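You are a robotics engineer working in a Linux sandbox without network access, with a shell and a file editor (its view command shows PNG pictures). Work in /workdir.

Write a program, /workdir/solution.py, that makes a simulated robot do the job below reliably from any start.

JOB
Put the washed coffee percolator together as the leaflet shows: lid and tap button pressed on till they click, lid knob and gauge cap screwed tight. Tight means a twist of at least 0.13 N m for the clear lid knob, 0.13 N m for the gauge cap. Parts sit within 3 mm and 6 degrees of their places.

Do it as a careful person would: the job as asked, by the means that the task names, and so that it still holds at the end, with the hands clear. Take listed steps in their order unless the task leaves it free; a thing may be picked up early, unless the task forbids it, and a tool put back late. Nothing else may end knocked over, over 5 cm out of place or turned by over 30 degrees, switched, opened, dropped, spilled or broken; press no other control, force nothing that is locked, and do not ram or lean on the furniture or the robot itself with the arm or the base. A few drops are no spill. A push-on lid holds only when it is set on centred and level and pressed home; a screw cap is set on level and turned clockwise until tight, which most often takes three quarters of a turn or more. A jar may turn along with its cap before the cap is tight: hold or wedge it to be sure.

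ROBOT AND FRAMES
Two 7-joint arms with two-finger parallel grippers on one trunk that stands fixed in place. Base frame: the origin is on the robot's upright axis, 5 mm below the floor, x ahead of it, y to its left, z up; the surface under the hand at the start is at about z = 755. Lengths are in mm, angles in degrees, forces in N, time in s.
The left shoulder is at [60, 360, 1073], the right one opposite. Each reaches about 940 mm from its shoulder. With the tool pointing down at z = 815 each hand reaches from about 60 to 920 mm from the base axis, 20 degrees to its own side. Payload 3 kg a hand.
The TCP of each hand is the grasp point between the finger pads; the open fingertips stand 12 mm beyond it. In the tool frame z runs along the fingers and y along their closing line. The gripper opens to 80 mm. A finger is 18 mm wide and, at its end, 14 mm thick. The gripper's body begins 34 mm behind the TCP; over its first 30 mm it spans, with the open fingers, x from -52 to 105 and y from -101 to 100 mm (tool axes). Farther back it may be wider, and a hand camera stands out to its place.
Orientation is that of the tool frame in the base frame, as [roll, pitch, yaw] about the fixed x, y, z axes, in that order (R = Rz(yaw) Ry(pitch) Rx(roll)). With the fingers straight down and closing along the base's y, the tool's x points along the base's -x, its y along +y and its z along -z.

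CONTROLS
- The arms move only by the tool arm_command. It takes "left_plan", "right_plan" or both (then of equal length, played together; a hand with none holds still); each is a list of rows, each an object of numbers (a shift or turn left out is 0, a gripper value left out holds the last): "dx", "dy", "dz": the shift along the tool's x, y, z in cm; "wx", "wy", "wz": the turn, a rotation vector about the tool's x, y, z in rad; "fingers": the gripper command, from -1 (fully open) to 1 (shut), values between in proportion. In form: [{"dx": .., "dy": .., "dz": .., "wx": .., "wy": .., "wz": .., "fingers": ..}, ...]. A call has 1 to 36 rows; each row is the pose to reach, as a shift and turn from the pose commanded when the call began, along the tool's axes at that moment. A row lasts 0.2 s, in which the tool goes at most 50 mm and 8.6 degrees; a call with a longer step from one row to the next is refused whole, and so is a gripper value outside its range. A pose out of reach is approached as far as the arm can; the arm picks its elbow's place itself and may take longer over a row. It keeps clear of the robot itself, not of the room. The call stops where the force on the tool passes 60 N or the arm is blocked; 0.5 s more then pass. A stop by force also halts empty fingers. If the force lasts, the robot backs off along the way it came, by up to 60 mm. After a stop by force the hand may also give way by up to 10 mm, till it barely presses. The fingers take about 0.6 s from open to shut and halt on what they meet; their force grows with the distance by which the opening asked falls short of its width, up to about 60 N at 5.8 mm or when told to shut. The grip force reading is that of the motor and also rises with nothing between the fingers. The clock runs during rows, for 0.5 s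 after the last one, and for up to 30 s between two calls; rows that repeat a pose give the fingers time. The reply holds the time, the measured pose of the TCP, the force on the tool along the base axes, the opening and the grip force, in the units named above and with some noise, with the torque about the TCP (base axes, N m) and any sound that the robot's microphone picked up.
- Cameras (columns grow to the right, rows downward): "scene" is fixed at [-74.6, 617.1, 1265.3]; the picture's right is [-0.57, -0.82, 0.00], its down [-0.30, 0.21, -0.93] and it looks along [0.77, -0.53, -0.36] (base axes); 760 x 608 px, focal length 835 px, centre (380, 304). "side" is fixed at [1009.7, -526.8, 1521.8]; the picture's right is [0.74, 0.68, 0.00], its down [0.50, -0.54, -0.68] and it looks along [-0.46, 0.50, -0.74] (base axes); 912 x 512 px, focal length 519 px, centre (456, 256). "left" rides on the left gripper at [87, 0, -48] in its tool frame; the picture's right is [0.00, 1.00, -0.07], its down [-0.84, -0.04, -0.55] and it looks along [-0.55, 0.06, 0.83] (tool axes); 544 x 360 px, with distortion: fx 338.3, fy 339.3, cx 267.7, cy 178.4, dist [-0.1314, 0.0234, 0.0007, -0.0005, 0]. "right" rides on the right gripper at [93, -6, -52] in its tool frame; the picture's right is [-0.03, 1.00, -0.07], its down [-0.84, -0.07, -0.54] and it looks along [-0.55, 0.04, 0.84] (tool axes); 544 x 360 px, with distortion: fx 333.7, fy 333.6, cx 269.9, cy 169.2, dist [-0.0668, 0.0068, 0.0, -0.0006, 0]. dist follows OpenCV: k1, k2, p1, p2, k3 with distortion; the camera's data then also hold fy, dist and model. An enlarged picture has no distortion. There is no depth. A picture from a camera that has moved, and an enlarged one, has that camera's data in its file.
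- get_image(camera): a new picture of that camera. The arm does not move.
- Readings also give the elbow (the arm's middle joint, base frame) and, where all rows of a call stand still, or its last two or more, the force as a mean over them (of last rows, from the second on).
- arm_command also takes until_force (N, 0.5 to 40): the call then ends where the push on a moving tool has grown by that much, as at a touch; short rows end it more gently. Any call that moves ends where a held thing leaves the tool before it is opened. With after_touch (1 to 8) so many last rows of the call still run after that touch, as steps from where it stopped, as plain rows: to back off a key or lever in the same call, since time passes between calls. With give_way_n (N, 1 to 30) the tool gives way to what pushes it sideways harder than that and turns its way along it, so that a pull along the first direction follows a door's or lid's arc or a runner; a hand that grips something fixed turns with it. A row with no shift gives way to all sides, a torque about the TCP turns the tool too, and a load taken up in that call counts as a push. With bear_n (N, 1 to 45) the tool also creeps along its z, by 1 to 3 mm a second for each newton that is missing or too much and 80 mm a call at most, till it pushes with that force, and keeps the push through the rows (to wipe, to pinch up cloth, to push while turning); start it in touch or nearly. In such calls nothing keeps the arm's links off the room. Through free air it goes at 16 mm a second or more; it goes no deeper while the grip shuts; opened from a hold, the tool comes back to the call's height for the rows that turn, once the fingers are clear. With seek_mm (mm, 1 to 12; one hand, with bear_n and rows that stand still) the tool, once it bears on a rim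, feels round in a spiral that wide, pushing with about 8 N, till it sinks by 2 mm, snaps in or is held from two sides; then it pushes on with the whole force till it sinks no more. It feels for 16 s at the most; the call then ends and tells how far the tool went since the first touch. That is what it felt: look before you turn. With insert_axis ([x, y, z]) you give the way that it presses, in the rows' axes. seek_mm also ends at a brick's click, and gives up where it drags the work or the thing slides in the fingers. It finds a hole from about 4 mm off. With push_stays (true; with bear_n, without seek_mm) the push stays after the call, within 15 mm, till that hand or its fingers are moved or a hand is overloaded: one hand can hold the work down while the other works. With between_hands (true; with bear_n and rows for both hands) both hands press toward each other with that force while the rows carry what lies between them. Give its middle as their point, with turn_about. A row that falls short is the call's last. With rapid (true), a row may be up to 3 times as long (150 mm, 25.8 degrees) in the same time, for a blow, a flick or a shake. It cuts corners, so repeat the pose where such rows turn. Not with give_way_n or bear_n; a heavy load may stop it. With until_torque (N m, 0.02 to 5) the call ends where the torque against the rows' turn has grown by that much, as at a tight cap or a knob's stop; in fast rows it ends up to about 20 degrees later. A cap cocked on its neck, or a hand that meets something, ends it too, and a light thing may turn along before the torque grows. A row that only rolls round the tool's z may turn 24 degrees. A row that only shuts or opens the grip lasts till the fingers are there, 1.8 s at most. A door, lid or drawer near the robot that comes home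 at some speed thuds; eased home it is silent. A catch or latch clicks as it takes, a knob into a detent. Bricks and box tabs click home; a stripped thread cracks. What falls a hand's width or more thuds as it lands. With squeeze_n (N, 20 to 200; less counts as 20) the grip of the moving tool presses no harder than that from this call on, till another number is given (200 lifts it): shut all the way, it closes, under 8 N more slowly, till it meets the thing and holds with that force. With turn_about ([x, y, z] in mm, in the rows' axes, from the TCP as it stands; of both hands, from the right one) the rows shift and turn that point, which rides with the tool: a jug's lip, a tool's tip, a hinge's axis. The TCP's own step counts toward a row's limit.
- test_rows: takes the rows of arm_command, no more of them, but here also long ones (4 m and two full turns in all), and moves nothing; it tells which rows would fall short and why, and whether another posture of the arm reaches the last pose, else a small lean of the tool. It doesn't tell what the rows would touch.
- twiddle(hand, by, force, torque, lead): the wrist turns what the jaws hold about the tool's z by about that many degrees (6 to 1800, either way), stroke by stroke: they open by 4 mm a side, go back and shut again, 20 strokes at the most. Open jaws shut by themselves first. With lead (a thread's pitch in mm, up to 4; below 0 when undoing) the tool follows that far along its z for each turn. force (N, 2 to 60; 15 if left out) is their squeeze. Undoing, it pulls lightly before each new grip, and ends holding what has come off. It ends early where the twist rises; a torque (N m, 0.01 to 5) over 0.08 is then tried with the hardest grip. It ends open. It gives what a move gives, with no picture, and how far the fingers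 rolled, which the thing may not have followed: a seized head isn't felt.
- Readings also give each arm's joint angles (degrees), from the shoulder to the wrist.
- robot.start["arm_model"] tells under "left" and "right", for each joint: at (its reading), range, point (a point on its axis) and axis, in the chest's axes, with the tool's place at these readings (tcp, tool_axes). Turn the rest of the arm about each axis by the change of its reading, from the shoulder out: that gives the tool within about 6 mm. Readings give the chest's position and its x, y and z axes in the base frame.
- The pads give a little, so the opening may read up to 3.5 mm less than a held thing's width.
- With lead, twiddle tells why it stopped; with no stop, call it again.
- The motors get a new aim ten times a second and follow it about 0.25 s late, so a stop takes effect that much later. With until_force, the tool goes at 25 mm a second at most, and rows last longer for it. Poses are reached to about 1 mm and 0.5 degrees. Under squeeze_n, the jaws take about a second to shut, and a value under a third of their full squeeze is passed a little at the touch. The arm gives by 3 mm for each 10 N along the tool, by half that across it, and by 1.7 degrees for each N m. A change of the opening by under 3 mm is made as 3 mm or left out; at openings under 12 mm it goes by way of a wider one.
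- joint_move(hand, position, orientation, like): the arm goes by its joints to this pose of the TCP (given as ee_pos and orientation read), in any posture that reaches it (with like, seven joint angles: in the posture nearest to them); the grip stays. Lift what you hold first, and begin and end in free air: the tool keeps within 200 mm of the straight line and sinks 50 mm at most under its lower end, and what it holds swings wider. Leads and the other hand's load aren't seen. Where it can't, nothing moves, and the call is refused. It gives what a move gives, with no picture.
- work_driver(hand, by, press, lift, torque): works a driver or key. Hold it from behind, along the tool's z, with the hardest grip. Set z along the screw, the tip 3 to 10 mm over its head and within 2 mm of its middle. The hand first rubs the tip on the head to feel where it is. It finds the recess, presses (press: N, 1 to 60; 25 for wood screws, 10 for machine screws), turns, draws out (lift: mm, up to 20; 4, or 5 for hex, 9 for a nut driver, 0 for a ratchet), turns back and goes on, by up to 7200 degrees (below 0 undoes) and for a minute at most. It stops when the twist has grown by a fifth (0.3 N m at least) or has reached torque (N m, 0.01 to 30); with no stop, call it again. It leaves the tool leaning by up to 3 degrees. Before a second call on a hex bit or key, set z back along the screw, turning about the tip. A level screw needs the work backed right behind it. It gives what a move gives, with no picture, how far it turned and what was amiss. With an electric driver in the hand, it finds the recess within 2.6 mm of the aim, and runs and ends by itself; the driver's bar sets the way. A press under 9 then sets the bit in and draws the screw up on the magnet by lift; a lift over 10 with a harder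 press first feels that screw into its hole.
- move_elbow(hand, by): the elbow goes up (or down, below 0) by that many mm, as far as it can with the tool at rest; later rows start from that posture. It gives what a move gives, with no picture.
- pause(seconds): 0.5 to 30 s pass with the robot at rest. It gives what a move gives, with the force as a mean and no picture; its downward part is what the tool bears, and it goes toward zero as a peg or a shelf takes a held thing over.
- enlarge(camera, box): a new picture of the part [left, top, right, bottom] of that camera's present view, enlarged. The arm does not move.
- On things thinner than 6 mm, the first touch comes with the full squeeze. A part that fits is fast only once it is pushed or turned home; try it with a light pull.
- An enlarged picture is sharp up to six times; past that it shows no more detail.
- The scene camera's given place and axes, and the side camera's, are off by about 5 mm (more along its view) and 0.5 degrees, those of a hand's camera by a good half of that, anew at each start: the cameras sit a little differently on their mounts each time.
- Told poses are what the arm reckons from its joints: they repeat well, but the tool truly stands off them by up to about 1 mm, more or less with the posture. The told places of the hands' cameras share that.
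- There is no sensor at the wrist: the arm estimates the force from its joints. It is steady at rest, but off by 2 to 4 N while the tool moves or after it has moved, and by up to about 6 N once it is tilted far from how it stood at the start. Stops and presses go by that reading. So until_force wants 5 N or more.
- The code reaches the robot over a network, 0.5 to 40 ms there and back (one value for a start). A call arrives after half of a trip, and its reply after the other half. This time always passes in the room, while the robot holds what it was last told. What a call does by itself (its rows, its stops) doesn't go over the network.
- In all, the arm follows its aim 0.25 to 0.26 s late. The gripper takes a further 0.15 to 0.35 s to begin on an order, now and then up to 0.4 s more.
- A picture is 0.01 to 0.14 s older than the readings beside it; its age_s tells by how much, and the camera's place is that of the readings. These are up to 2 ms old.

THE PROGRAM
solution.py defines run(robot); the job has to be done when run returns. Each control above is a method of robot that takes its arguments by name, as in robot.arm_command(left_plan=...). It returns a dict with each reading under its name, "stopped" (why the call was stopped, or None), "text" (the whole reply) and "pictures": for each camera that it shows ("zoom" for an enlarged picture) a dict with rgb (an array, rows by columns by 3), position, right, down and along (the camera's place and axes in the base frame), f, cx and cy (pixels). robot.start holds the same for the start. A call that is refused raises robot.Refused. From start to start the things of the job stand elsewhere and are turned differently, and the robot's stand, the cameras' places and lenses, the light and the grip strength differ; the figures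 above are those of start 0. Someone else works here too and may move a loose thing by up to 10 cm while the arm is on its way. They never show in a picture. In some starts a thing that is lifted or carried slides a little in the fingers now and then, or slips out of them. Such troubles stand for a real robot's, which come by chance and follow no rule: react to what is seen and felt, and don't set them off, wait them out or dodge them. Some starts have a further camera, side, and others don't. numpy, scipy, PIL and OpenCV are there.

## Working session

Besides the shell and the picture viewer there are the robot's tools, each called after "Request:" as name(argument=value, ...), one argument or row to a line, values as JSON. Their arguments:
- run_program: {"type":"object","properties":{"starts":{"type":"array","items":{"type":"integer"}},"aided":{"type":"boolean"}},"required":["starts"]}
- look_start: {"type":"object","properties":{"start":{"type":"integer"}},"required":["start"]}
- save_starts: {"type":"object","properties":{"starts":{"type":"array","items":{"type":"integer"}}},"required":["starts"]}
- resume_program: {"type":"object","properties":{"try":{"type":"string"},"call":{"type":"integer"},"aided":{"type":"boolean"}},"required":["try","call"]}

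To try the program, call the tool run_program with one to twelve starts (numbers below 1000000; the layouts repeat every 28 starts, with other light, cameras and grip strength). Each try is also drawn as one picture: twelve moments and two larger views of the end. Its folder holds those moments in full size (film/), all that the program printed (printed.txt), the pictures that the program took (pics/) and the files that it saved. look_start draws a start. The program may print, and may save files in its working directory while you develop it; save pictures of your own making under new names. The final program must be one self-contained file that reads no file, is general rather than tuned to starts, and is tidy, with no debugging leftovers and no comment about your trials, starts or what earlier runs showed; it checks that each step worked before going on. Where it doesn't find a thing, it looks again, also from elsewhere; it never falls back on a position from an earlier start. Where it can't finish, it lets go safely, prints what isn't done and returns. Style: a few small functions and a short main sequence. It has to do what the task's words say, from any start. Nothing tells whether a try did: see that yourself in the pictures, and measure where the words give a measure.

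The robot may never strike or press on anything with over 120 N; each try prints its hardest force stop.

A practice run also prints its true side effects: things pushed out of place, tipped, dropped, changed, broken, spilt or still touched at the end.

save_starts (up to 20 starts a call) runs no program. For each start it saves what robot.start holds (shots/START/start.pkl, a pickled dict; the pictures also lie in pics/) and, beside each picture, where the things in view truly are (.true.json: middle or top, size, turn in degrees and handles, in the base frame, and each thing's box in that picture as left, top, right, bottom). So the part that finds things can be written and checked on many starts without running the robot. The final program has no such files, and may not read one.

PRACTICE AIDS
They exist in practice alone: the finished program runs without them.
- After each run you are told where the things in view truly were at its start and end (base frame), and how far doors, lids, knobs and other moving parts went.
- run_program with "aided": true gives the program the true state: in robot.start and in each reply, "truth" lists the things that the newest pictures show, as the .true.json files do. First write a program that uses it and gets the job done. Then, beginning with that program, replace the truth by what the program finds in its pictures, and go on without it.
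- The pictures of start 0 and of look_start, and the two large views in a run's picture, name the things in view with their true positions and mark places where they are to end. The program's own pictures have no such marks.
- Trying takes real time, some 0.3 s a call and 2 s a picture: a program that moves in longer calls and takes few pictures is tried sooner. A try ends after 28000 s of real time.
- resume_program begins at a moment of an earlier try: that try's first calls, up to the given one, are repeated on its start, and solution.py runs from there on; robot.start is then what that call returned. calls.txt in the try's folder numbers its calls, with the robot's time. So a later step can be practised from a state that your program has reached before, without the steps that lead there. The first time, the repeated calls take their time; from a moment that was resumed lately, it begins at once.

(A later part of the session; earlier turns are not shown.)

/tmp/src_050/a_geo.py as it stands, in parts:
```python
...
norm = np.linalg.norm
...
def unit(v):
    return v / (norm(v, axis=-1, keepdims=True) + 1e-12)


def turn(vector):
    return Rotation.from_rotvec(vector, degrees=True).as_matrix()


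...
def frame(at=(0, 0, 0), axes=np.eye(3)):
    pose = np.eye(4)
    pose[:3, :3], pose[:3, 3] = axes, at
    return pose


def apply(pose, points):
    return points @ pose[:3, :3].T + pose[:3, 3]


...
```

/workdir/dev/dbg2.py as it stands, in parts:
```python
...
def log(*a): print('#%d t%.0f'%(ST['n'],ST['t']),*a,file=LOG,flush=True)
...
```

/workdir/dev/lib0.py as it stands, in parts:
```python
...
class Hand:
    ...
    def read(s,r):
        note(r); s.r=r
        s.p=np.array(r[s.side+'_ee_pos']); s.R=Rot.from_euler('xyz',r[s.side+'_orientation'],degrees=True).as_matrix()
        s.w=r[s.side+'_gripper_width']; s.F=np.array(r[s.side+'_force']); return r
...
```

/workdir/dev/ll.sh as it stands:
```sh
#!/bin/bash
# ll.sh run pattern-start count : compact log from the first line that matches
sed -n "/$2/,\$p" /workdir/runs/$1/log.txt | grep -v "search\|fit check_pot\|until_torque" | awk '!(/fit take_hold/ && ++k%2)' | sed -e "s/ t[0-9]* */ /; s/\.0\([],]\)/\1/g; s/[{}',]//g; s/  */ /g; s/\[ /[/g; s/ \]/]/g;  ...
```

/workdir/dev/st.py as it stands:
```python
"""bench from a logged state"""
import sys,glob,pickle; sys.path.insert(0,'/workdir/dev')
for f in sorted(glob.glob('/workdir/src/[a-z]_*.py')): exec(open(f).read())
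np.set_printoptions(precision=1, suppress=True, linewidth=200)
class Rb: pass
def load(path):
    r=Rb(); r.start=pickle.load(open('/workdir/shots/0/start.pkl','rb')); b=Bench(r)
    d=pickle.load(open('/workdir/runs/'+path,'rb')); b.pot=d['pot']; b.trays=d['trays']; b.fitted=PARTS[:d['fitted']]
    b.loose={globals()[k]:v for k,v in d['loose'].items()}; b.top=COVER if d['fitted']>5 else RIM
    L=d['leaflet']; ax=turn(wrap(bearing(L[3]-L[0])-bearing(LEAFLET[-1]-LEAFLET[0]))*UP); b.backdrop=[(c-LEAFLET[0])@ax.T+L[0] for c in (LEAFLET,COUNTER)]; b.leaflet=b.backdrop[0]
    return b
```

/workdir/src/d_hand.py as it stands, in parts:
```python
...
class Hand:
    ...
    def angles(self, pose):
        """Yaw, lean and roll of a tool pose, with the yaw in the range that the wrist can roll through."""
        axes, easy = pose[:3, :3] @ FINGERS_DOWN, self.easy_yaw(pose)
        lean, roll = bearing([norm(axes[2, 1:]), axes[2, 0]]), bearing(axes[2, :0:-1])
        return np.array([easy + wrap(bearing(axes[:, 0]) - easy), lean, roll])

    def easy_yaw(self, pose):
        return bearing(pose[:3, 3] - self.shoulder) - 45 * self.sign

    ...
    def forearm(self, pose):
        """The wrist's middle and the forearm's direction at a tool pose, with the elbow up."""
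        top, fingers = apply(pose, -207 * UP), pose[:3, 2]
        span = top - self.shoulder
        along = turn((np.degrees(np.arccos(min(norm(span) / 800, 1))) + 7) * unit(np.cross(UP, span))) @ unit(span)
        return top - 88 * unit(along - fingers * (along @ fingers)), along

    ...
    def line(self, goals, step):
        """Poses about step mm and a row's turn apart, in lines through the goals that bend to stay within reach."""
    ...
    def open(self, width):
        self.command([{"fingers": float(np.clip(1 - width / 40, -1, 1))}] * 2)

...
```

Request:
run_program(
  starts=[146,154,155,156,157,159,161,162,163,164,170,188],
  aided=true,
)

```text
start 146: the program ran to its end; ended at 1237 s after 776 calls; force stops 0; side effects: none; picture: runs/054_start146/film.png
truly, at the start (base frame, mm): coffee percolator middle [723.0, 96.0, 855.0], turned -69.0 degrees; pump stem middle [731.0, 411.0, 775.0], turned 117.0 degrees; basket spring middle [807.0, 254.0, 768.0], turned 84.0 degrees; brass collar middle [604.0, 292.0, 764.0], turned 93.0 degrees; coffee basket middle [686.0, 288.0, 780.0], turned -83.0 degrees; spreader plate middle [725.0, 424.0, 771.0], turned 17.0 degrees; gauge tube middle [720.0, -219.0, 822.0], turned 3.0 degrees; percolator lid middle [827.0, -161.0, 775.0], turned -3.0 degrees; clear lid knob middle [728.0, -100.0, 773.0], turned -19.0 degrees; gauge cap middle [655.0, -212.0, 772.0], turned -58.0 degrees; tap button middle [645.0, -127.0, 770.0], turned -169.0 degrees; green parts tray middle [689.0, 341.0, 761.0], turned -83.0 degrees; green parts tray middle [776.0, -166.0, 766.0], turned -86.0 degrees
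truly, at the end (base frame, mm): coffee percolator middle [691.0, 16.0, 855.0], turned -71.0 degrees; pump stem middle [714.0, 24.0, 875.0], turned -167.0 degrees; basket spring middle [714.0, 25.0, 874.0], turned 60.0 degrees; brass collar middle [715.0, 24.0, 887.0], turned 35.0 degrees; coffee basket middle [715.0, 23.0, 913.0], turned -108.0 degrees; spreader plate middle [715.0, 24.0, 941.0], turned -3.0 degrees; gauge tube middle [670.0, -58.0, 876.0], turned 23.0 degrees; percolator lid middle [714.0, 24.0, 963.0], turned 13.0 degrees; clear lid knob middle [714.0, 24.0, 986.0], turned -114.0 degrees; gauge cap middle [669.0, -58.0, 932.0], turned -179.0 degrees; tap button middle [612.0, -11.0, 836.0], turned -171.0 degrees
truly, parts that move: mash mill crank turns from 0 (shut) to 360 (open) degrees: -0 at the start, -0 to -0 on the way, -0 at the end; cheese grater crank turns from 0 (shut) to 360 (open) degrees: -0 at the start, -0 to -0 on the way, -0 at the end
Trouble: the pump stem is not where it was seen
Trouble: stopped in row 4 (right hand): the held thing left the tool; the commanded pose is now the measured one
The percolator is put together.
t 1236.8 calls 776 cpu 504

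start 154: the simulator could not run this start; take another

start 155: the program ran to its end; ended at 1485 s after 779 calls; force stops 1, the hardest at 60 N; side effects: none; picture: runs/054_start155/film.png
truly, at the start (base frame, mm): coffee percolator middle [547.0, 140.0, 856.0], turned -96.0 degrees; pump stem middle [477.0, 291.0, 773.0], turned -109.0 degrees; basket spring middle [431.0, 194.0, 761.0], turned -174.0 degrees; brass collar middle [676.0, 369.0, 762.0], turned -61.0 degrees; coffee basket middle [537.0, 348.0, 778.0], turned -87.0 degrees; spreader plate middle [590.0, 452.0, 765.0], turned -20.0 degrees; gauge tube middle [568.0, -207.0, 822.0], turned 132.0 degrees; percolator lid middle [670.0, -82.0, 773.0], turned -99.0 degrees; clear lid knob middle [558.0, -59.0, 771.0], turned -12.0 degrees; gauge cap middle [500.0, -181.0, 770.0], turned 145.0 degrees; tap button middle [477.0, -98.0, 767.0], turned -32.0 degrees; green parts tray middle [621.0, -115.0, 763.0], turned -75.0 degrees; coffee percolator leaflet middle [822.0, 159.0, 1038.0], turned -85.0 degrees; green parts tray middle [540.0, 400.0, 759.0], turned -89.0 degrees
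truly, at the end (base frame, mm): coffee percolator middle [546.0, 147.0, 856.0], turned -116.0 degrees; pump stem middle [569.0, 135.0, 877.0], turned 97.0 degrees; basket spring middle [570.0, 136.0, 876.0], turned 100.0 degrees; brass collar middle [570.0, 135.0, 890.0], turned -148.0 degrees; coffee basket middle [570.0, 135.0, 917.0], turned -136.0 degrees; spreader plate middle [569.0, 135.0, 947.0], turned -65.0 degrees; gauge tube middle [475.0, 107.0, 878.0], turned 101.0 degrees; percolator lid middle [569.0, 135.0, 970.0], turned 159.0 degrees; clear lid knob middle [569.0, 135.0, 993.0], turned -133.0 degrees; gauge cap middle [475.0, 108.0, 936.0], turned -20.0 degrees; tap button middle [467.0, 185.0, 837.0], turned 110.0 degrees
truly, parts that move: mash mill crank turns from 0 (shut) to 360 (open) degrees: -0 at the start, -0 to -0 on the way, -0 at the end
Trouble: the tap button is not where it was seen
Trouble: the tap button is not where it was seen
The percolator is put together.
t 1484.6 calls 779 cpu 357

start 156: the program ran to its end; ended at 1086 s after 690 calls; force stops 0; side effects: none; picture: runs/054_start156/film.png
truly, at the start (base frame, mm): coffee percolator middle [613.0, 97.0, 849.0], turned -81.0 degrees; pump stem middle [650.0, 455.0, 763.0], turned 63.0 degrees; basket spring middle [538.0, 281.0, 759.0], turned 89.0 degrees; brass collar middle [614.0, 457.0, 754.0], turned 33.0 degrees; coffee basket middle [693.0, 307.0, 771.0], turned -127.0 degrees; spreader plate middle [699.0, 415.0, 758.0], turned 99.0 degrees; gauge tube middle [538.0, -275.0, 816.0], turned 9.0 degrees; percolator lid middle [690.0, -212.0, 766.0], turned -75.0 degrees; clear lid knob middle [580.0, -147.0, 764.0], turned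 32.0 degrees; gauge cap middle [484.0, -213.0, 763.0], turned -80.0 degrees; tap button middle [496.0, -134.0, 760.0], turned -165.0 degrees; coffee percolator leaflet middle [873.0, 56.0, 1031.0], turned -93.0 degrees; green parts tray middle [699.0, 359.0, 752.0], turned -96.0 degrees; green parts tray middle [616.0, -204.0, 756.0], turned -103.0 degrees; mash mill crank middle [1060.0, 135.0, 1059.0], turned to -0.0 degrees (shut 0.0, open 360.0)
truly, at the end (base frame, mm): coffee percolator middle [632.0, 95.0, 849.0], turned -96.0 degrees; pump stem middle [657.0, 92.0, 870.0], turned 27.0 degrees; basket spring middle [656.0, 92.0, 869.0], turned -160.0 degrees; brass collar middle [656.0, 92.0, 884.0], turned 53.0 degrees; coffee basket middle [656.0, 92.0, 910.0], turned 132.0 degrees; spreader plate middle [657.0, 91.0, 940.0], turned 85.0 degrees; gauge tube middle [579.0, 34.0, 871.0], turned 6.0 degrees; percolator lid middle [657.0, 92.0, 963.0], turned -66.0 degrees; clear lid knob middle [657.0, 92.0, 987.0], turned -100.0 degrees; gauge cap middle [578.0, 34.0, 930.0], turned -37.0 degrees; tap button middle [545.0, 105.0, 830.0], turned 27.0 degrees; coffee percolator leaflet middle [873.0, 56.0, 1031.0], turned -93.0 degrees
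truly, parts that move: mash mill crank turns from 0 (shut) to 360 (open) degrees: -0 at the start, -0 to -0 on the way, -0 at the end
Trouble: the brass collar is not where it was seen
The percolator is put together.
t 1085.8 calls 690 cpu 306

start 157: the program ran to its end; ended at 1043 s after 660 calls; force stops 0; side effects: none; picture: runs/054_start157/film.png
truly, at the start (base frame, mm): coffee percolator middle [467.0, -12.0, 849.0], turned -77.0 degrees; pump stem middle [418.0, -375.0, 830.0], turned 160.0 degrees; basket spring middle [353.0, -82.0, 753.0], turned -174.0 degrees; brass collar middle [398.0, -245.0, 754.0], turned 174.0 degrees; coffee basket middle [529.0, -221.0, 770.0], turned 122.0 degrees; spreader plate middle [547.0, -338.0, 758.0], turned -24.0 degrees; gauge tube middle [542.0, 306.0, 815.0], turned -75.0 degrees; percolator lid middle [397.0, 232.0, 765.0], turned 24.0 degrees; clear lid knob middle [517.0, 178.0, 763.0], turned 42.0 degrees; gauge cap middle [603.0, 298.0, 762.0], turned -26.0 degrees; tap button middle [593.0, 228.0, 760.0], turned -102.0 degrees; coffee percolator leaflet middle [730.0, 2.0, 1030.0], turned -83.0 degrees; green parts tray middle [540.0, -267.0, 751.0], turned 94.0 degrees; green parts tray middle [477.0, 240.0, 756.0], turned 100.0 degrees
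truly, at the end (base frame, mm): coffee percolator middle [468.0, -11.0, 849.0], turned -75.0 degrees; pump stem middle [493.0, -5.0, 870.0], turned -154.0 degrees; basket spring middle [494.0, -4.0, 869.0], turned -95.0 degrees; brass collar middle [493.0, -4.0, 883.0], turned -142.0 degrees; coffee basket middle [493.0, -5.0, 910.0], turned 157.0 degrees; gauge tube middle [440.0, -88.0, 871.0], turned -106.0 degrees; percolator lid middle [493.0, -5.0, 963.0], turned 99.0 degrees; clear lid knob middle [493.0, -5.0, 987.0], turned -144.0 degrees; gauge cap middle [440.0, -88.0, 930.0], turned -137.0 degrees; tap button middle [383.0, -34.0, 829.0], turned -17.0 degrees
Trouble: the brass collar is not where it was seen
The percolator is put together.
t 1043.1 calls 660 cpu 182

start 159: the program ran to its end; ended at 982 s after 631 calls; force stops 0; side effects: none; picture: runs/054_start159/film.png
truly, at the start (base frame, mm): coffee percolator middle [675.0, -110.0, 846.0], turned -104.0 degrees; pump stem middle [591.0, 198.0, 827.0], turned 162.0 degrees; basket spring middle [526.0, -167.0, 753.0], turned 73.0 degrees; brass collar middle [718.0, 185.0, 753.0], turned -4.0 degrees; coffee basket middle [660.0, 66.0, 769.0], turned 147.0 degrees; spreader plate middle [817.0, 78.0, 757.0], turned -87.0 degrees; gauge tube middle [654.0, -435.0, 813.0], turned 136.0 degrees; percolator lid middle [746.0, -369.0, 764.0], turned -79.0 degrees; clear lid knob middle [611.0, -324.0, 762.0], turned 45.0 degrees; gauge cap middle [558.0, -324.0, 761.0], turned -32.0 degrees; tap button middle [563.0, -426.0, 759.0], turned -102.0 degrees; green parts tray middle [693.0, -388.0, 755.0], turned -90.0 degrees
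truly, at the end (base frame, mm): coffee percolator middle [672.0, -118.0, 846.0], turned -92.0 degrees; pump stem middle [697.0, -119.0, 866.0], turned -172.0 degrees; basket spring middle [698.0, -119.0, 865.0], turned 132.0 degrees; brass collar middle [697.0, -120.0, 879.0], turned 12.0 degrees; coffee basket middle [697.0, -120.0, 905.0], turned 145.0 degrees; spreader plate middle [696.0, -120.0, 934.0], turned -146.0 degrees; gauge tube middle [624.0, -181.0, 867.0], turned 145.0 degrees; percolator lid middle [696.0, -119.0, 957.0], turned -22.0 degrees; clear lid knob middle [696.0, -119.0, 980.0], turned 142.0 degrees; gauge cap middle [624.0, -181.0, 924.0], turned 119.0 degrees; tap button middle [586.0, -115.0, 827.0], turned 66.0 degrees
truly, parts that move: mash mill crank turns from 0 (shut) to 360 (open) degrees: -0 at the start, -0 to -0 on the way, -0 at the end
The percolator is put together.
t 982.4 calls 631 cpu 151

start 161: the program ran to its end; ended at 1004 s after 637 calls; force stops 0; side effects: none; picture: runs/054_start161/film.png
truly, at the start (base frame, mm): coffee percolator middle [629.0, 77.0, 853.0], turned -76.0 degrees; pump stem middle [527.0, -149.0, 834.0], turned 50.0 degrees; basket spring middle [757.0, -252.0, 763.0], turned 115.0 degrees; brass collar middle [554.0, -237.0, 759.0], turned 2.0 degrees; coffee basket middle [649.0, -243.0, 775.0], turned -91.0 degrees; spreader plate middle [746.0, -138.0, 762.0], turned 49.0 degrees; gauge tube middle [622.0, 290.0, 820.0], turned -169.0 degrees; percolator lid middle [769.0, 342.0, 770.0], turned -112.0 degrees; clear lid knob middle [622.0, 406.0, 768.0], turned 175.0 degrees; gauge cap middle [549.0, 315.0, 767.0], turned -165.0 degrees; tap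 button middle [548.0, 356.0, 765.0], turned -28.0 degrees; coffee percolator leaflet middle [910.0, 55.0, 1036.0], turned -94.0 degrees; green parts tray middle [681.0, 327.0, 761.0], turned -91.0 degrees; green parts tray middle [656.0, -199.0, 756.0], turned -86.0 degrees
truly, at the end (base frame, mm): coffee percolator middle [642.0, 76.0, 853.0], turned -84.0 degrees; pump stem middle [666.0, 79.0, 874.0], turned 27.0 degrees; basket spring middle [665.0, 79.0, 873.0], turned 175.0 degrees; brass collar middle [665.0, 80.0, 887.0], turned 67.0 degrees; coffee basket middle [665.0, 80.0, 913.0], turned -85.0 degrees; spreader plate middle [665.0, 80.0, 943.0], turned 133.0 degrees; gauge tube middle [602.0, 6.0, 875.0], turned 139.0 degrees; percolator lid middle [666.0, 79.0, 965.0], turned -168.0 degrees; clear lid knob middle [666.0, 79.0, 989.0], turned 83.0 degrees; gauge cap middle [602.0, 6.0, 933.0], turned -109.0 degrees; tap button middle [555.0, 67.0, 834.0], turned 146.0 degrees
truly, parts that move: mash mill crank turns from 0 (shut) to 360 (open) degrees: -0 at the start, -0 to -0 on the way, -0 at the end; cheese grater crank turns from 0 (shut) to 360 (open) degrees: -0 at the start, -0 to -0 on the way, -0 at the end
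The percolator is put together.
t 1004.4 calls 637 cpu 140

start 162: the program ran to its end; ended at 1142 s after 622 calls; force stops 0; side effects: none; picture: runs/054_start162/film.png
truly, at the start (base frame, mm): coffee percolator middle [686.0, -19.0, 850.0], turned -93.0 degrees; pump stem middle [662.0, -175.0, 832.0], turned -9.0 degrees; basket spring middle [555.0, -323.0, 762.0], turned -26.0 degrees; brass collar middle [618.0, -221.0, 757.0], turned 79.0 degrees; coffee basket middle [676.0, -287.0, 774.0], turned -97.0 degrees; spreader plate middle [787.0, -243.0, 761.0], turned -158.0 degrees; gauge tube middle [687.0, 175.0, 817.0], turned 146.0 degrees; percolator lid middle [814.0, 271.0, 768.0], turned -116.0 degrees; clear lid knob middle [705.0, 292.0, 766.0], turned 124.0 degrees; gauge cap middle [632.0, 213.0, 765.0], turned -32.0 degrees; tap button middle [636.0, 307.0, 763.0], turned 110.0 degrees; green parts tray middle [694.0, -263.0, 755.0], turned -98.0 degrees; coffee percolator leaflet middle [972.0, -35.0, 1034.0], turned -96.0 degrees; green parts tray middle [759.0, 245.0, 759.0], turned -86.0 degrees
truly, at the end (base frame, mm): coffee percolator middle [698.0, -34.0, 850.0], turned -98.0 degrees; pump stem middle [723.0, -37.0, 871.0], turned -62.0 degrees; basket spring middle [723.0, -38.0, 870.0], turned 27.0 degrees; brass collar middle [724.0, -37.0, 884.0], turned 11.0 degrees; coffee basket middle [724.0, -37.0, 910.0], turned -87.0 degrees; spreader plate middle [723.0, -37.0, 940.0], turned -120.0 degrees; gauge tube middle [642.0, -92.0, 872.0], turned 120.0 degrees; percolator lid middle [722.0, -37.0, 962.0], turned -172.0 degrees; clear lid knob middle [722.0, -37.0, 985.0], turned -156.0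 degrees; gauge cap middle [643.0, -91.0, 929.0], turned 154.0 degrees; tap button middle [612.0, -21.0, 831.0], turned -160.0 degrees
truly, parts that move: mash mill crank turns from 0 (shut) to 360 (open) degrees: -0 at the start, -0 to -0 on the way, -0 at the end
The percolator is put together.
t 1141.6 calls 622 cpu 146

start 163: the program ran to its end; ended at 1186 s after 767 calls; force stops 0; side effects: none; picture: runs/054_start163/film.png
truly, at the start (base frame, mm): coffee percolator middle [589.0, 154.0, 859.0], turned -88.0 degrees; pump stem middle [694.0, -201.0, 840.0], turned 84.0 degrees; basket spring middle [743.0, -42.0, 771.0], turned -18.0 degrees; brass collar middle [591.0, -99.0, 766.0], turned 81.0 degrees; coffee basket middle [671.0, -96.0, 782.0], turned 62.0 degrees; spreader plate middle [543.0, -169.0, 770.0], turned -113.0 degrees; gauge tube middle [649.0, 491.0, 826.0], turned 145.0 degrees; percolator lid middle [527.0, 389.0, 777.0], turned -64.0 degrees; clear lid knob middle [623.0, 362.0, 776.0], turned -39.0 degrees; gauge cap middle [677.0, 464.0, 775.0], turned 139.0 degrees; tap button middle [712.0, 375.0, 772.0], turned 9.0 degrees; coffee percolator leaflet middle [859.0, 186.0, 1043.0], turned -84.0 degrees; green parts tray middle [656.0, -131.0, 763.0], turned 92.0 degrees; green parts tray middle [586.0, 416.0, 768.0], turned 98.0 degrees
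truly, at the end (base frame, mm): coffee percolator middle [601.0, 158.0, 859.0], turned -98.0 degrees; pump stem middle [626.0, 154.0, 879.0], turned 60.0 degrees; basket spring middle [627.0, 154.0, 878.0], turned -120.0 degrees; brass collar middle [627.0, 154.0, 892.0], turned -2.0 degrees; coffee basket middle [627.0, 155.0, 918.0], turned 88.0 degrees; spreader plate middle [627.0, 155.0, 947.0], turned -72.0 degrees; gauge tube middle [546.0, 101.0, 880.0], turned 81.0 degrees; percolator lid middle [625.0, 155.0, 970.0], turned -17.0 degrees; clear lid knob middle [625.0, 155.0, 993.0], turned -107.0 degrees; gauge cap middle [546.0, 101.0, 937.0], turned -68.0 degrees; tap button middle [516.0, 171.0, 840.0], turned -11.0 degrees; green parts tray middle [586.0, 416.0, 768.0], turned 98.0 degrees
truly, parts that move: mash mill crank turns from 0 (shut) to 360 (open) degrees: -0 at the start, -0 to -0 on the way, -0 at the end
Trouble: the coffee basket is not where it was seen
Trouble: stopped in row 10 (left hand): the arm was blocked; the commanded pose is now the measured one
Trouble: the left hand fell short
The percolator is put together.
t 1185.8 calls 767 cpu 210

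start 164: the program ran to its end; ended at 1144 s after 718 calls; force stops 0; side effects: none; picture: runs/054_start164/film.png
truly, at the start (base frame, mm): coffee percolator middle [661.0, -27.0, 849.0], turned 178.0 degrees; pump stem middle [703.0, 278.0, 830.0], turned -41.0 degrees; basket spring middle [705.0, 131.0, 759.0], turned -95.0 degrees; brass collar middle [879.0, 169.0, 755.0], turned 75.0 degrees; coffee basket middle [780.0, 186.0, 771.0], turned -46.0 degrees; spreader plate middle [872.0, 288.0, 758.0], turned -89.0 degrees; gauge tube middle [678.0, -325.0, 816.0], turned -171.0 degrees; percolator lid middle [776.0, -283.0, 766.0], turned -55.0 degrees; clear lid knob middle [660.0, -227.0, 764.0], turned -53.0 degrees; gauge cap middle [583.0, -314.0, 763.0], turned 105.0 degrees; tap button middle [597.0, -230.0, 761.0], turned 43.0 degrees; green parts tray middle [719.0, -278.0, 757.0], turned -95.0 degrees
truly, at the end (base frame, mm): coffee percolator middle [676.0, -49.0, 849.0], turned -84.0 degrees; pump stem middle [702.0, -46.0, 870.0], turned -34.0 degrees; basket spring middle [703.0, -46.0, 869.0], turned -43.0 degrees; brass collar middle [703.0, -46.0, 884.0], turned 33.0 degrees; coffee basket middle [703.0, -47.0, 910.0], turned -80.0 degrees; spreader plate middle [703.0, -46.0, 940.0], turned -178.0 degrees; gauge tube middle [638.0, -120.0, 871.0], turned -153.0 degrees; percolator lid middle [701.0, -46.0, 963.0], turned -55.0 degrees; clear lid knob middle [701.0, -46.0, 986.0], turned -133.0 degrees; gauge cap middle [637.0, -120.0, 930.0], turned -72.0 degrees; tap button middle [589.0, -59.0, 830.0], turned -89.0 degrees
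truly, parts that move: cheese grater crank turns from 0 (shut) to 360 (open) degrees: -0 at the start, -0 to -0 on the way, -0 at the end
Trouble: the lid is not where it was seen
The percolator is put together.
t 1144.3 calls 718 cpu 192

start 170: the program ran to its end; ended at 988 s after 646 calls; force stops 0; side effects: none; picture: runs/054_start170/film.png
truly, at the start (base frame, mm): coffee percolator middle [730.0, 100.0, 863.0], turned -80.0 degrees; pump stem middle [585.0, 321.0, 843.0], turned 30.0 degrees; basket spring middle [640.0, 284.0, 771.0], turned 126.0 degrees; brass collar middle [753.0, 427.0, 766.0], turned -133.0 degrees; coffee basket middle [719.0, 346.0, 783.0], turned 41.0 degrees; spreader plate middle [834.0, 467.0, 770.0], turned 127.0 degrees; gauge tube middle [744.0, -236.0, 829.0], turned -154.0 degrees; percolator lid middle [854.0, -114.0, 778.0], turned 167.0 degrees; clear lid knob middle [705.0, -127.0, 776.0], turned -15.0 degrees; gauge cap middle [673.0, -243.0, 775.0], turned -174.0 degrees; tap button middle [640.0, -163.0, 773.0], turned -131.0 degrees; green parts tray middle [796.0, -163.0, 769.0], turned -74.0 degrees
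truly, at the end (base frame, mm): coffee percolator middle [730.0, 100.0, 863.0], turned -81.0 degrees; pump stem middle [754.0, 104.0, 884.0], turned 54.0 degrees; basket spring middle [753.0, 104.0, 883.0], turned 134.0 degrees; brass collar middle [753.0, 104.0, 898.0], turned -110.0 degrees; coffee basket middle [755.0, 104.0, 925.0], turned 20.0 degrees; spreader plate middle [755.0, 104.0, 956.0], turned 61.0 degrees; gauge tube middle [693.0, 26.0, 885.0], turned 168.0 degrees; percolator lid middle [755.0, 104.0, 979.0], turned 173.0 degrees; clear lid knob middle [755.0, 104.0, 1003.0], turned -83.0 degrees; gauge cap middle [693.0, 26.0, 945.0], turned 71.0 degrees; tap button middle [641.0, 86.0, 843.0], turned 47.0 degrees
truly, parts that move: mash mill crank turns from 0 (shut) to 360 (open) degrees: -0 at the start, -0 to -0 on the way, -0 at the end; cheese grater crank turns from 0 (shut) to 360 (open) degrees: -0 at the start, -0 to -0 on the way, -0 at the end
The percolator is put together.
t 987.8 calls 646 cpu 148

start 188: the program ran to its end; ended at 1280 s after 767 calls; force stops 0; side effects: none; picture: runs/054_start188/film.png
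truly, at the start (base frame, mm): coffee percolator middle [579.0, -131.0, 864.0], turned -109.0 degrees; pump stem middle [586.0, 204.0, 845.0], turned 170.0 degrees; basket spring middle [719.0, -142.0, 767.0], turned 117.0 degrees; brass collar middle [548.0, 145.0, 767.0], turned 156.0 degrees; coffee basket middle [672.0, 92.0, 784.0], turned -138.0 degrees; spreader plate middle [673.0, 225.0, 771.0], turned 76.0 degrees; gauge tube middle [499.0, -460.0, 830.0], turned 20.0 degrees; percolator lid middle [669.0, -415.0, 779.0], turned -47.0 degrees; clear lid knob middle [559.0, -346.0, 777.0], turned 86.0 degrees; gauge cap middle [461.0, -424.0, 776.0], turned 49.0 degrees; tap button middle [481.0, -307.0, 773.0], turned -120.0 degrees; green parts tray middle [601.0, -406.0, 769.0], turned -107.0 degrees
truly, at the end (base frame, mm): coffee percolator middle [549.0, -91.0, 864.0], turned -78.0 degrees; pump stem middle [574.0, -84.0, 886.0], turned -177.0 degrees; basket spring middle [573.0, -83.0, 885.0], turned -141.0 degrees; brass collar middle [574.0, -84.0, 900.0], turned 64.0 degrees; coffee basket middle [573.0, -84.0, 927.0], turned -163.0 degrees; spreader plate middle [574.0, -84.0, 958.0], turned 79.0 degrees; gauge tube middle [517.0, -167.0, 887.0], turned 79.0 degrees; percolator lid middle [574.0, -85.0, 981.0], turned 4.0 degrees; clear lid knob middle [574.0, -85.0, 1005.0], turned -169.0 degrees; gauge cap middle [516.0, -167.0, 947.0], turned -99.0 degrees; tap button middle [461.0, -110.0, 844.0], turned 43.0 degrees
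truly, parts that move: mash mill crank turns from 0 (shut) to 360 (open) degrees: -0 at the start, -0 to -0 on the way, -0 at the end; cheese grater crank turns from 0 (shut) to 360 (open) degrees: -0 at the start, -0 to -0 on the way, -0 at the end
Trouble: the tap button is not where it was seen
Trouble: the tap button is not where it was seen
Trouble: the tap button is not where it was seen
Trouble: the tap button cannot be reached safely
Trouble: the tap button is not where it was seen
too many attempts
t 1279.9 calls 767 cpu 456
```

```bash
cd /workdir; W=150 dev/ll.sh 054_start188 "== tap button" 42 | grep -v " pot \["; echo; W=150 dev/ll.sh 054_start155 "== tap button" 60 | grep -v " pot \["
```

```text
#618 == tap button 
#621 plan_pick right risk 2.10 [479.88 -306.97 779.61] [165. 23. 0.] up [0. 0. 300.]
#627 fit take_hold BUTTON [0.8 0.64] d [-1.81 0.29 -0.77] at [478.1 -306.7 771.9] tilt 0.0 true [481 -307 773] tilt 0
#629 right force: 6 [477.9 -305.1 779.1] yaw 165 F [0.9 -0.8 0.4] Tz 0.23 w 33.0 
#631 right squeeze_n: 45 [478.3 -305.8 779.4] yaw 165 F [0.1 -0.5 0.2] Tz 0.18 w 24.8 
#633 plan_insertion right risk 1.56 [460.5 -109.75 849.33] [-32.8 23.2 -0.3] up [0. 0. 231.]
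#639 fit see_load BUTTON [0.6 0.12] d [0.24 0.77 -0.29] at [460.1 -110.7 869.5] tilt 0.1 true [459 -109 872] tilt 0
#639 load [7.35 0.77 16.84] swing -23.3 at [460.1 -110.7 869.5] H [0.39 0.34 0.35 0.35 0.35 0.22]
#640 fit see_site TAP [0.65] d [0.88 -1.59 -1.12] at [461.5 -111.5 812.5] tilt 0.0 
#644 right force: 6 [461.4 -111.2 857.1] yaw -33 F [2.3 -0.4 -1] Tz -0.21 w 24.8 ["STOP]
#646 fit see_site TAP [0.65] d [0.63 -1.81 -1.29] at [461.3 -111.8 812.3] tilt 0.0 
#648 right force: 6 [461.3 -110.6 857.2] yaw -33 F [1 -0.3 0.6] Tz -0.18 w 24.8 ["STOP]
#651 fit see_load BUTTON [0.61 0.21] d [-0.07 0.51 0.12] at [460.8 -109.3 868.5] tilt 0.1 true [459 -107 871] tilt 1
#651 load [7.04 0.5 17.25] swing -23.4 at [460.8 -109.3 868.5] H [0.38 0.35 0.38 0.34 0.36 0.23]
#652 fit see_site TAP [0.64] d [0.76 -1.7 -1.13] at [461.4 -111.7 812.5] tilt 0.0 
#656 right force: 6 [461. -110.8 857.9] yaw -33 F [1.2 -1.2 -0.1] Tz -0.04 w 24.8 ["STOP]
#659 fit see_load BUTTON [0.61 0.2] d [0.29 -0.04 0.33] at [461. -109.3 868.4] tilt 0.4 true [460 -107 871] tilt 1
#659 load [7.35 0.45 17.57] swing -23.5 at [461. -109.3 868.4] H [0.41 0.38 0.37 0.34 0.34 0.24]
#660 fit see_site TAP [0.65] d [0.49 -1.56 -1.41] at [461.1 -111.5 812.2] tilt 0.0 
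#662 right force: 6 [461.6 -111.3 849.6] yaw -33 F [1.4 0.7 -2.8] Tz -0.11 w 24.8 [heard: snap "STOP]
#675 fit take_hold BUTTON [0. 0.48] d [-0.49 -1.63 -2.02] at [460. -110.8 843.2] tilt 0.0 true [461 -110 844] tilt 0
#675 !! TROUBLE the tap button is not where it was seen @ [fasten take_hold confirm] true [461 -110 844] tilt 0
#680 == tap button again
#684 fit shows_at BUTTON [0.82] d [-1.21 -0.34 -0.49] at [459.4 -110.5 842.9] tilt 0.0 true [461 -110 844] tilt 0
#694 fit take_hold BUTTON [0. 0.56] d [-0.58 -0.74 -1.82] at [460.1 -111. 843.4] tilt 0.0 true [461 -110 844] tilt 0
#694 !! TROUBLE the tap button is not where it was seen @ [fasten take_hold confirm] true [461 -110 844] tilt 0
#699 == tap button again
#703 fit shows_at BUTTON [0.79] d [-1.66 -1.76 -1.29] at [460. -110.3 842.1] tilt 0.0 true [461 -110 844] tilt 0
#713 fit take_hold BUTTON [0. 0.55] d [-0.32 -0.61 -1.83] at [460.4 -110.8 843.4] tilt 0.0 true [461 -110 844] tilt 0
#713 !! TROUBLE the tap button is not where it was seen @ [fasten take_hold confirm] true [461 -110 844] tilt 0
#718 == tap button again
#746 plan_pick right risk 241.09 [474.62 -29.73 775.7] [73.9 -45. 0.] up [-165. 0. 304.]
#746 remedies [(99.0 move_ button)]
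#746 !! TROUBLE the tap button cannot be reached safely @ [fetch pick need] true [461 -110 844] tilt 0
#748 == tap button again

#636 == tap button 
#639 plan_pick right risk 2.57 [477.55 -98.31 774.43] [195. 16. -0.] up [0. 0. 296.]
#645 fit take_hold BUTTON [0.83 0.21] d [0.16 0.49 0.6] at [477.7 -97.8 768.3] tilt 0.0 true [477 -98 767] tilt 0
#645 !! TROUBLE the tap button is not where it was seen @ [fetch pick take_hold confirm] true [477 -98 767] tilt 0
#649 == tap button again
#677 plan_pick right risk 2.59 [477.5 -97.73 774.6] [195. 16. -0.] up [0. 0. 295.]
#683 fit take_hold BUTTON [0.83 0.24] d [-0.01 -0.2 0.71] at [477.5 -97.9 768.4] tilt 0.0 true [477 -98 767] tilt 0
#683 !! TROUBLE the tap button is not where it was seen @ [fetch pick take_hold confirm] true [477 -98 767] tilt 0
#687 == tap button again
#715 plan_pick right risk 2.60 [477.37 -98.41 774.52] [195. 16. -0.] up [0. 0. 296.]
#721 fit take_hold BUTTON [0.17 0.74] d [-0.36 -1.01 0.64] at [477. -99.4 768.4] tilt 0.0 true [477 -98 767] tilt 0
#723 right force: 6 [477. -98.6 775.5] yaw -165 F [-0.1 -0.6 1.1] Tz -0.06 w 39.5 
#725 right squeeze_n: 45 [477.4 -99.1 775.8] yaw -165 F [-0.6 0.5 0.8] Tz 0.01 w 24.1 
#727 plan_insertion right risk 2.29 [465.83 181.2 842.85] [-22.6 15.8 -0.3] up [-50. 0. 227.]
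#733 fit see_load BUTTON [0.57 0.2] d [-0.18 0.29 -0.02] at [465.5 180.6 861.9] tilt 0.3 true [464 181 861] tilt 0
#733 load [4.77 0.29 17.57] swing -15.6 at [465.5 180.6 861.9] H [0.41 0.4 0.39 0.31 0.37 0.23]
#734 fit see_site TAP [0.7] d [0.17 -1.06 0.52] at [465.9 180.1 808.3] tilt 0.0 
#737 right force: 6 [465.8 180.6 852.5] yaw -23 F [1.9 -1.7 1] Tz 0.0 w 24.1 ["STOP]
#739 fit see_site TAP [0.71] d [-0.1 -1.26 0.72] at [465.7 179.9 808.5] tilt 0.0 
#743 right force: 6 [466.4 180.4 846.6] yaw -23 F [0.8 -1.3 0.8] Tz -0.1 w 24.1 ["STOP]
#756 fit take_hold BUTTON [0.75 0.63] d [-1.58 -1.37 0.88] at [464.4 180.8 839.6] tilt 0.0 true [465 181 838] tilt 0
#758 right force: 6 [464.5 181.2 846.9] yaw -23 F [-0.2 -0.6 1.5] Tz -0.08 w 39.3 
#759 right squeeze_n: 45 [464.7 181. 847.1] yaw -23 F [0.1 -1.4 0.8] Tz -0.14 w 24.1 
#763 left force: 6 [615.6 217.6 929.] yaw -120 F [1.8 -3.6 0.1] Tz -0.07 w 74.3 
#764 left squeeze_n: 45 [616.3 217.9 929.5] yaw -120 F [1.9 -2 -0.8] Tz -0.02 w 54.6 
#765 right bear_n: 45 [463.2 183.6 844.3] yaw -23 F [-10.1 -15.1 43.7] Tz -0.08 w 24.1 [heard: snap]
#776 fit shows_at BUTTON [0.81] d [-0.81 0.03 1.69] at [467.4 185.6 838.7] tilt 0.0 true [467 185 837] tilt 0
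#776 done true [467 185 837] tilt 0
```

```bash
cd /workdir && cat > dev/ins.py <<'E'
import re,sys,glob,collections
C=collections.defaultdict(list)
for f in sorted(sum([glob.glob('/workdir/runs/%s_*/log.txt'%a) for a in sys.argv[1:]],[])):
    for sec in re.split(r'#\d+ t\d+ == ',open(f).read())[1:]:
        name=sec.split('\n')[0].replace(' again','').strip()
        n=len(re.findall(r'see_site.*\n(?!.*see_site)',sec))
        if n: C[name].append(n)
for k,v in C.items(): print('%-15s'%k,''.join(map(str,v)))
E
python3 dev/ins.py 053 054; grep -B3 -A6 "blocked" runs/054_start163/log.txt | grep -v search | cut -c1-260 | head -20; grep -B2 "fell short" runs/054_start163/log.txt | cut -c1-300; grep -B4 -A1 "limit at 60" runs/054_start155/log.txt | cut -c1-230; grep -c leant runs/054*/log.txt | grep -v :0
```

```text
pump stem       11112111111111111111
basket spring   1111111111112111111
brass collar    1111111111111111111
coffee basket   1111111111111111111
spreader plate  1111111111111111111
lid             1111111111111111111
lid knob        1111111111111111111
gauge tube      1111211111111211111
gauge cap       1111111111111111111
tap button      2111121132121115214
#603 t958  pot [621.12 159.65 756.56] S 0.979 face 177.5 true [620.85 160.13] 757.0 178.0
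#603 t958   plan_pick left risk 5.62 [712.75 374.75 785.39] [30. 12.  0.] up [-63.   0. 283.]
#603 t958  remedies []
#608 t974    left {} [708.3 376.2 831.2] yaw 30 F [1.1, 0.9, 0.0] Tz -0.03 w 30.8 ['the left forearm leant on something, up to 63 N', 'stopped in row 10 (left hand): the arm was blocked; the commanded pose is now the measured one']
#608 t974 !! TROUBLE stopped in row 10 (left hand): the arm was blocked; the commanded pose is now the measured one @ ['fetch', 'pick', 'take_hold', 'move'] true [712.0, 375.0, 772.0] tilt 0 z[761.0, 783.0] yaw 9.0
#609 t975    left {} [708.3 376.2 831.2] yaw 30 F [1.0, 0.9, 0.0] Tz -0.03 w 42.9 ['the left forearm leant on something, up to 4 N']
#612 t983 == tap button again
#614 t983  fit check_pot RIM [0.16 0.21] d [4.75 0.06 0.  ] at [625.9 159.7 960.8] tilt 0.0 
#614 t983  fit check_pot COVER [0.59 0.57] d [ 0.17 -0.06  0.  ] at [621.3 159.6 970.1] tilt 0.0 
#614 t983  pot [621.29 159.59 756.56] S 0.979 face 177.0 true [620.83 159.7 ] 757.0 177.0
#640 t1000  remedies []
#645 t1019    left {} [715.  377.3 825.9] yaw 30 F [0.6, -0.1, 0.3] Tz 0.0 w 30.8 ['the left forearm leant on something, up to 42 N']
#645 t1019 !! TROUBLE the left hand fell short @ ['fetch', 'pick', 'take_hold', 'move'] true [712.0, 375.0, 772.0] tilt 0 z[761.0, 783.0] yaw 9.0
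#396 t759    left {} [ 569.2  135.8 1000.3] yaw -80 F [-2.4, 0.0, 1.4] Tz 0.07 w 35.9 
#397 t761    left {'until_torque': 0.3} [569.5 135.8 999.8] yaw -150 F [0.1, -2.7, 2.1] Tz -0.06 w 35.9 
#400 t766    left {'squeeze_n': 45} [569.3 135.9 999.1] yaw -60 F [-3.6, 1.1, -2.3] Tz -0.15 w 35.9 
#401 t768    left {'until_torque': 0.3} [569.4 135.9 998.9] yaw -85 F [-0.8, -2.9, -0.4] Tz 0.08 w 35.7 ['stopped in row 4 (left hand): the torque grew by the amount asked; the commanded pose is now the measured one']
#402 t770    left {} [571.  137.8 999. ] yaw -85 F [1.1, 0.3, -1.6] Tz 0.1 w 46.8 ['stopped in row 1 (right hand): the force on the tool passed its limit at 60 N (the readings are from after the stop); the commande']
#404 t772    left {'squeeze_n': 45} [570.1 136.7 999.2] yaw -60 F [-2.7, -3.2, -0.8] Tz 0.03 w 35.9 
runs/054_start163/log.txt:5
```

```bash
cd /workdir && cat > dev/fk.py <<'E'
exec(open('/workdir/dev/st.py').read())
S=pickle.load(open('/workdir/shots/0/start.pkl','rb'))
def fk(side,q):
    m=S['arm_model'][side]; T=np.eye(4); P=[];A=[]
    for p,a,at,x in zip(m['point'],m['axis'],m['at'],q):
        P.append(apply(T,np.array(p))); A.append(T[:3,:3]@a)
        T=T@frame(p,turn(np.array(a)*(x-at)))@frame(-np.array(p))
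    return np.array(P)+S['chest position'],np.array(A),apply(T,np.array(m['tcp']))+S['chest position']
def rows(run):
    for l in open('/workdir/runs/%s/joints.txt'%run):
        n,side,pos,ori,q,el,lean=eval(l); yield n,side,frame(pos,Rotation.from_euler('xyz',ori,degrees=True).as_matrix()),q,np.array(el),lean
if __name__=='__main__':
    b=load('054_start163/state30.pkl'); H={h.side:h for h in b.hands}
    print(np.array(S['arm_model']['left']['point']),np.array(S['arm_model']['left']['axis']).round(1))
    E={'left':[],'right':[]}
    for d in glob.glob('/workdir/runs/054_*/joints.txt'):
        for n,side,pose,q,el,lean in rows(d.split('/')[-2]):
            if pose[2,3]<850:
                P,A,t=fk(side,q); w,al=H[side].forearm(pose); s=H[side].sign
                inw=s*unit(np.cross(pose[:3,2],al))
                w5=P[4]+A[4]*((P[5]-P[4])@A[4])
                e=[(w5-w)@inw,norm(w5-w),np.degrees(np.arcsin(A[4]@inw)),np.degrees(np.arccos(A[4]@al)),q[2],q[4],H[side].angles(pose)[1]]
                E[side].append(e)
                if lean: print(d[14:26],n,side,np.array(e),np.array(q),w5,w)
    for s,e in E.items(): e=np.array(e); print(s,len(e)); print(np.percentile(e,[2,10,50,90,98],axis=0))
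E
OMP_NUM_THREADS=1 python3 dev/fk.py
```

```text
[[ 60.  360.    0. ]
 [ 60.  360.    0. ]
 [ 93.8 356.  314.2]
 [174.4 340.8 305.3]
 [549.3 269.7 212.5]
 [549.3 269.7 212.5]
 [635.8 253.2 105.5]] [[ 0.   0.  -1. ]
 [ 0.1  1.   0. ]
 [-0.1  0.  -1. ]
 [ 0.2  1.  -0. ]
 [-0.9  0.2  0.4]
 [ 0.2  1.   0. ]
 [-0.   0.   1. ]]
054_start163 608 left [ 46.9  48.9  14.7 164.6 -36.6  35.2  11.8] [ 35.7  41.3 -36.6 110.9  35.2  28.6   8. ] [ 591.5  323.5 1016. ] [ 585.9  371.9 1019.8]
054_start163 609 left [ 46.9  48.9  14.7 164.6 -36.6  35.3  11.8] [ 35.7  41.3 -36.6 110.9  35.3  28.5   8. ] [ 591.5  323.5 1016. ] [ 585.9  371.9 1019.8]
054_start163 645 left [ 37.9  39.2  10.4 167.9 -27.4  24.   12.7] [ 26.7  39.3 -27.4 110.5  24.   24.7  15.6] [ 592.9  334.5 1008.4] [ 589.9  373.4 1012.8]
054_start163 646 left [ 38.1  39.2  10.4 167.9 -27.3  24.1  12.6] [ 26.6  39.4 -27.3 110.4  24.1  24.7  15.6] [ 593.2  334.5 1007.8] [ 590.8  373.4 1012.4]
left 456
[[ -52.1    0.8  -22.7  156.4 -132.3  -70.4  -45.8]
 [ -17.1    2.8   -6.7  164.9  -28.   -34.8   -0.3]
 [   3.4    9.3    0.4  173.3   -0.5   -0.8    2.9]
 [  26.1   45.1   10.1  176.9   18.1   32.8   22.9]
 [  54.9   70.9   14.7  177.7  136.8   44.6   24.4]]
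right 372
[[ -57.8    0.6  -14.     1.  -136.   -56.9   -0.3]
 [ -42.7    2.    -3.3    2.6  -18.6  -50.4   -0.1]
 [  -6.2    9.6    1.7    5.8    5.2   -6.3    3. ]
 [  13.5   47.3   16.5   16.6   36.2   20.3   23. ]
 [  64.4  121.3   17.6   17.8  128.3   94.9   23.6]]
```

```bash
cd /workdir && cat > /tmp/a.py <<'E'
__name__='m'; exec(open('/workdir/dev/fk.py').read())
b=load('054_start163/state30.pkl'); H={h.side:h for h in b.hands}
im=np.full((500,1000,3),255,np.uint8)
for k in range(-180,181,45): cv2.line(im,(500+int(2.5*k),0),(500+int(2.5*k),500),(200,200,200))
for k in range(-100,101,25): cv2.line(im,(0,250-int(2.4*k)),(1000,250-int(2.4*k)),(200,200,200))
for d in glob.glob('/workdir/runs/054_*/joints.txt'):
    for n,side,pose,q,el,lean in rows(d.split('/')[-2]):
        if pose[2,3]<800:
            h=H[side]; P,A,t=fk(side,q); w,al=h.forearm(pose); s=h.sign
            inw=s*unit(np.cross(pose[:3,2],al)); y,l,_=h.angles(pose)
            x=s*(y-h.easy_yaw(pose))
            cv2.circle(im,(500+int(2.5*x),250-int(2.4*(P[4]-w)@inw)),2+int(abs(l)/6),(255,0,0) if s>0 else (0,0,255),-1 if abs(q[2])>90 else 1)
cv2.imwrite('/tmp/fv.png',im)
print(S['arm_model']['left']['range'])
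E
OMP_NUM_THREADS=1 python3 /tmp/a.py
```

```text
[[-164.0, 164.0], [-99.0, 99.0], [-164.0, 164.0], [6.0, 174.0], [-164.0, 164.0], [-33.0, 179.0], [-209.0, 119.0]]
```

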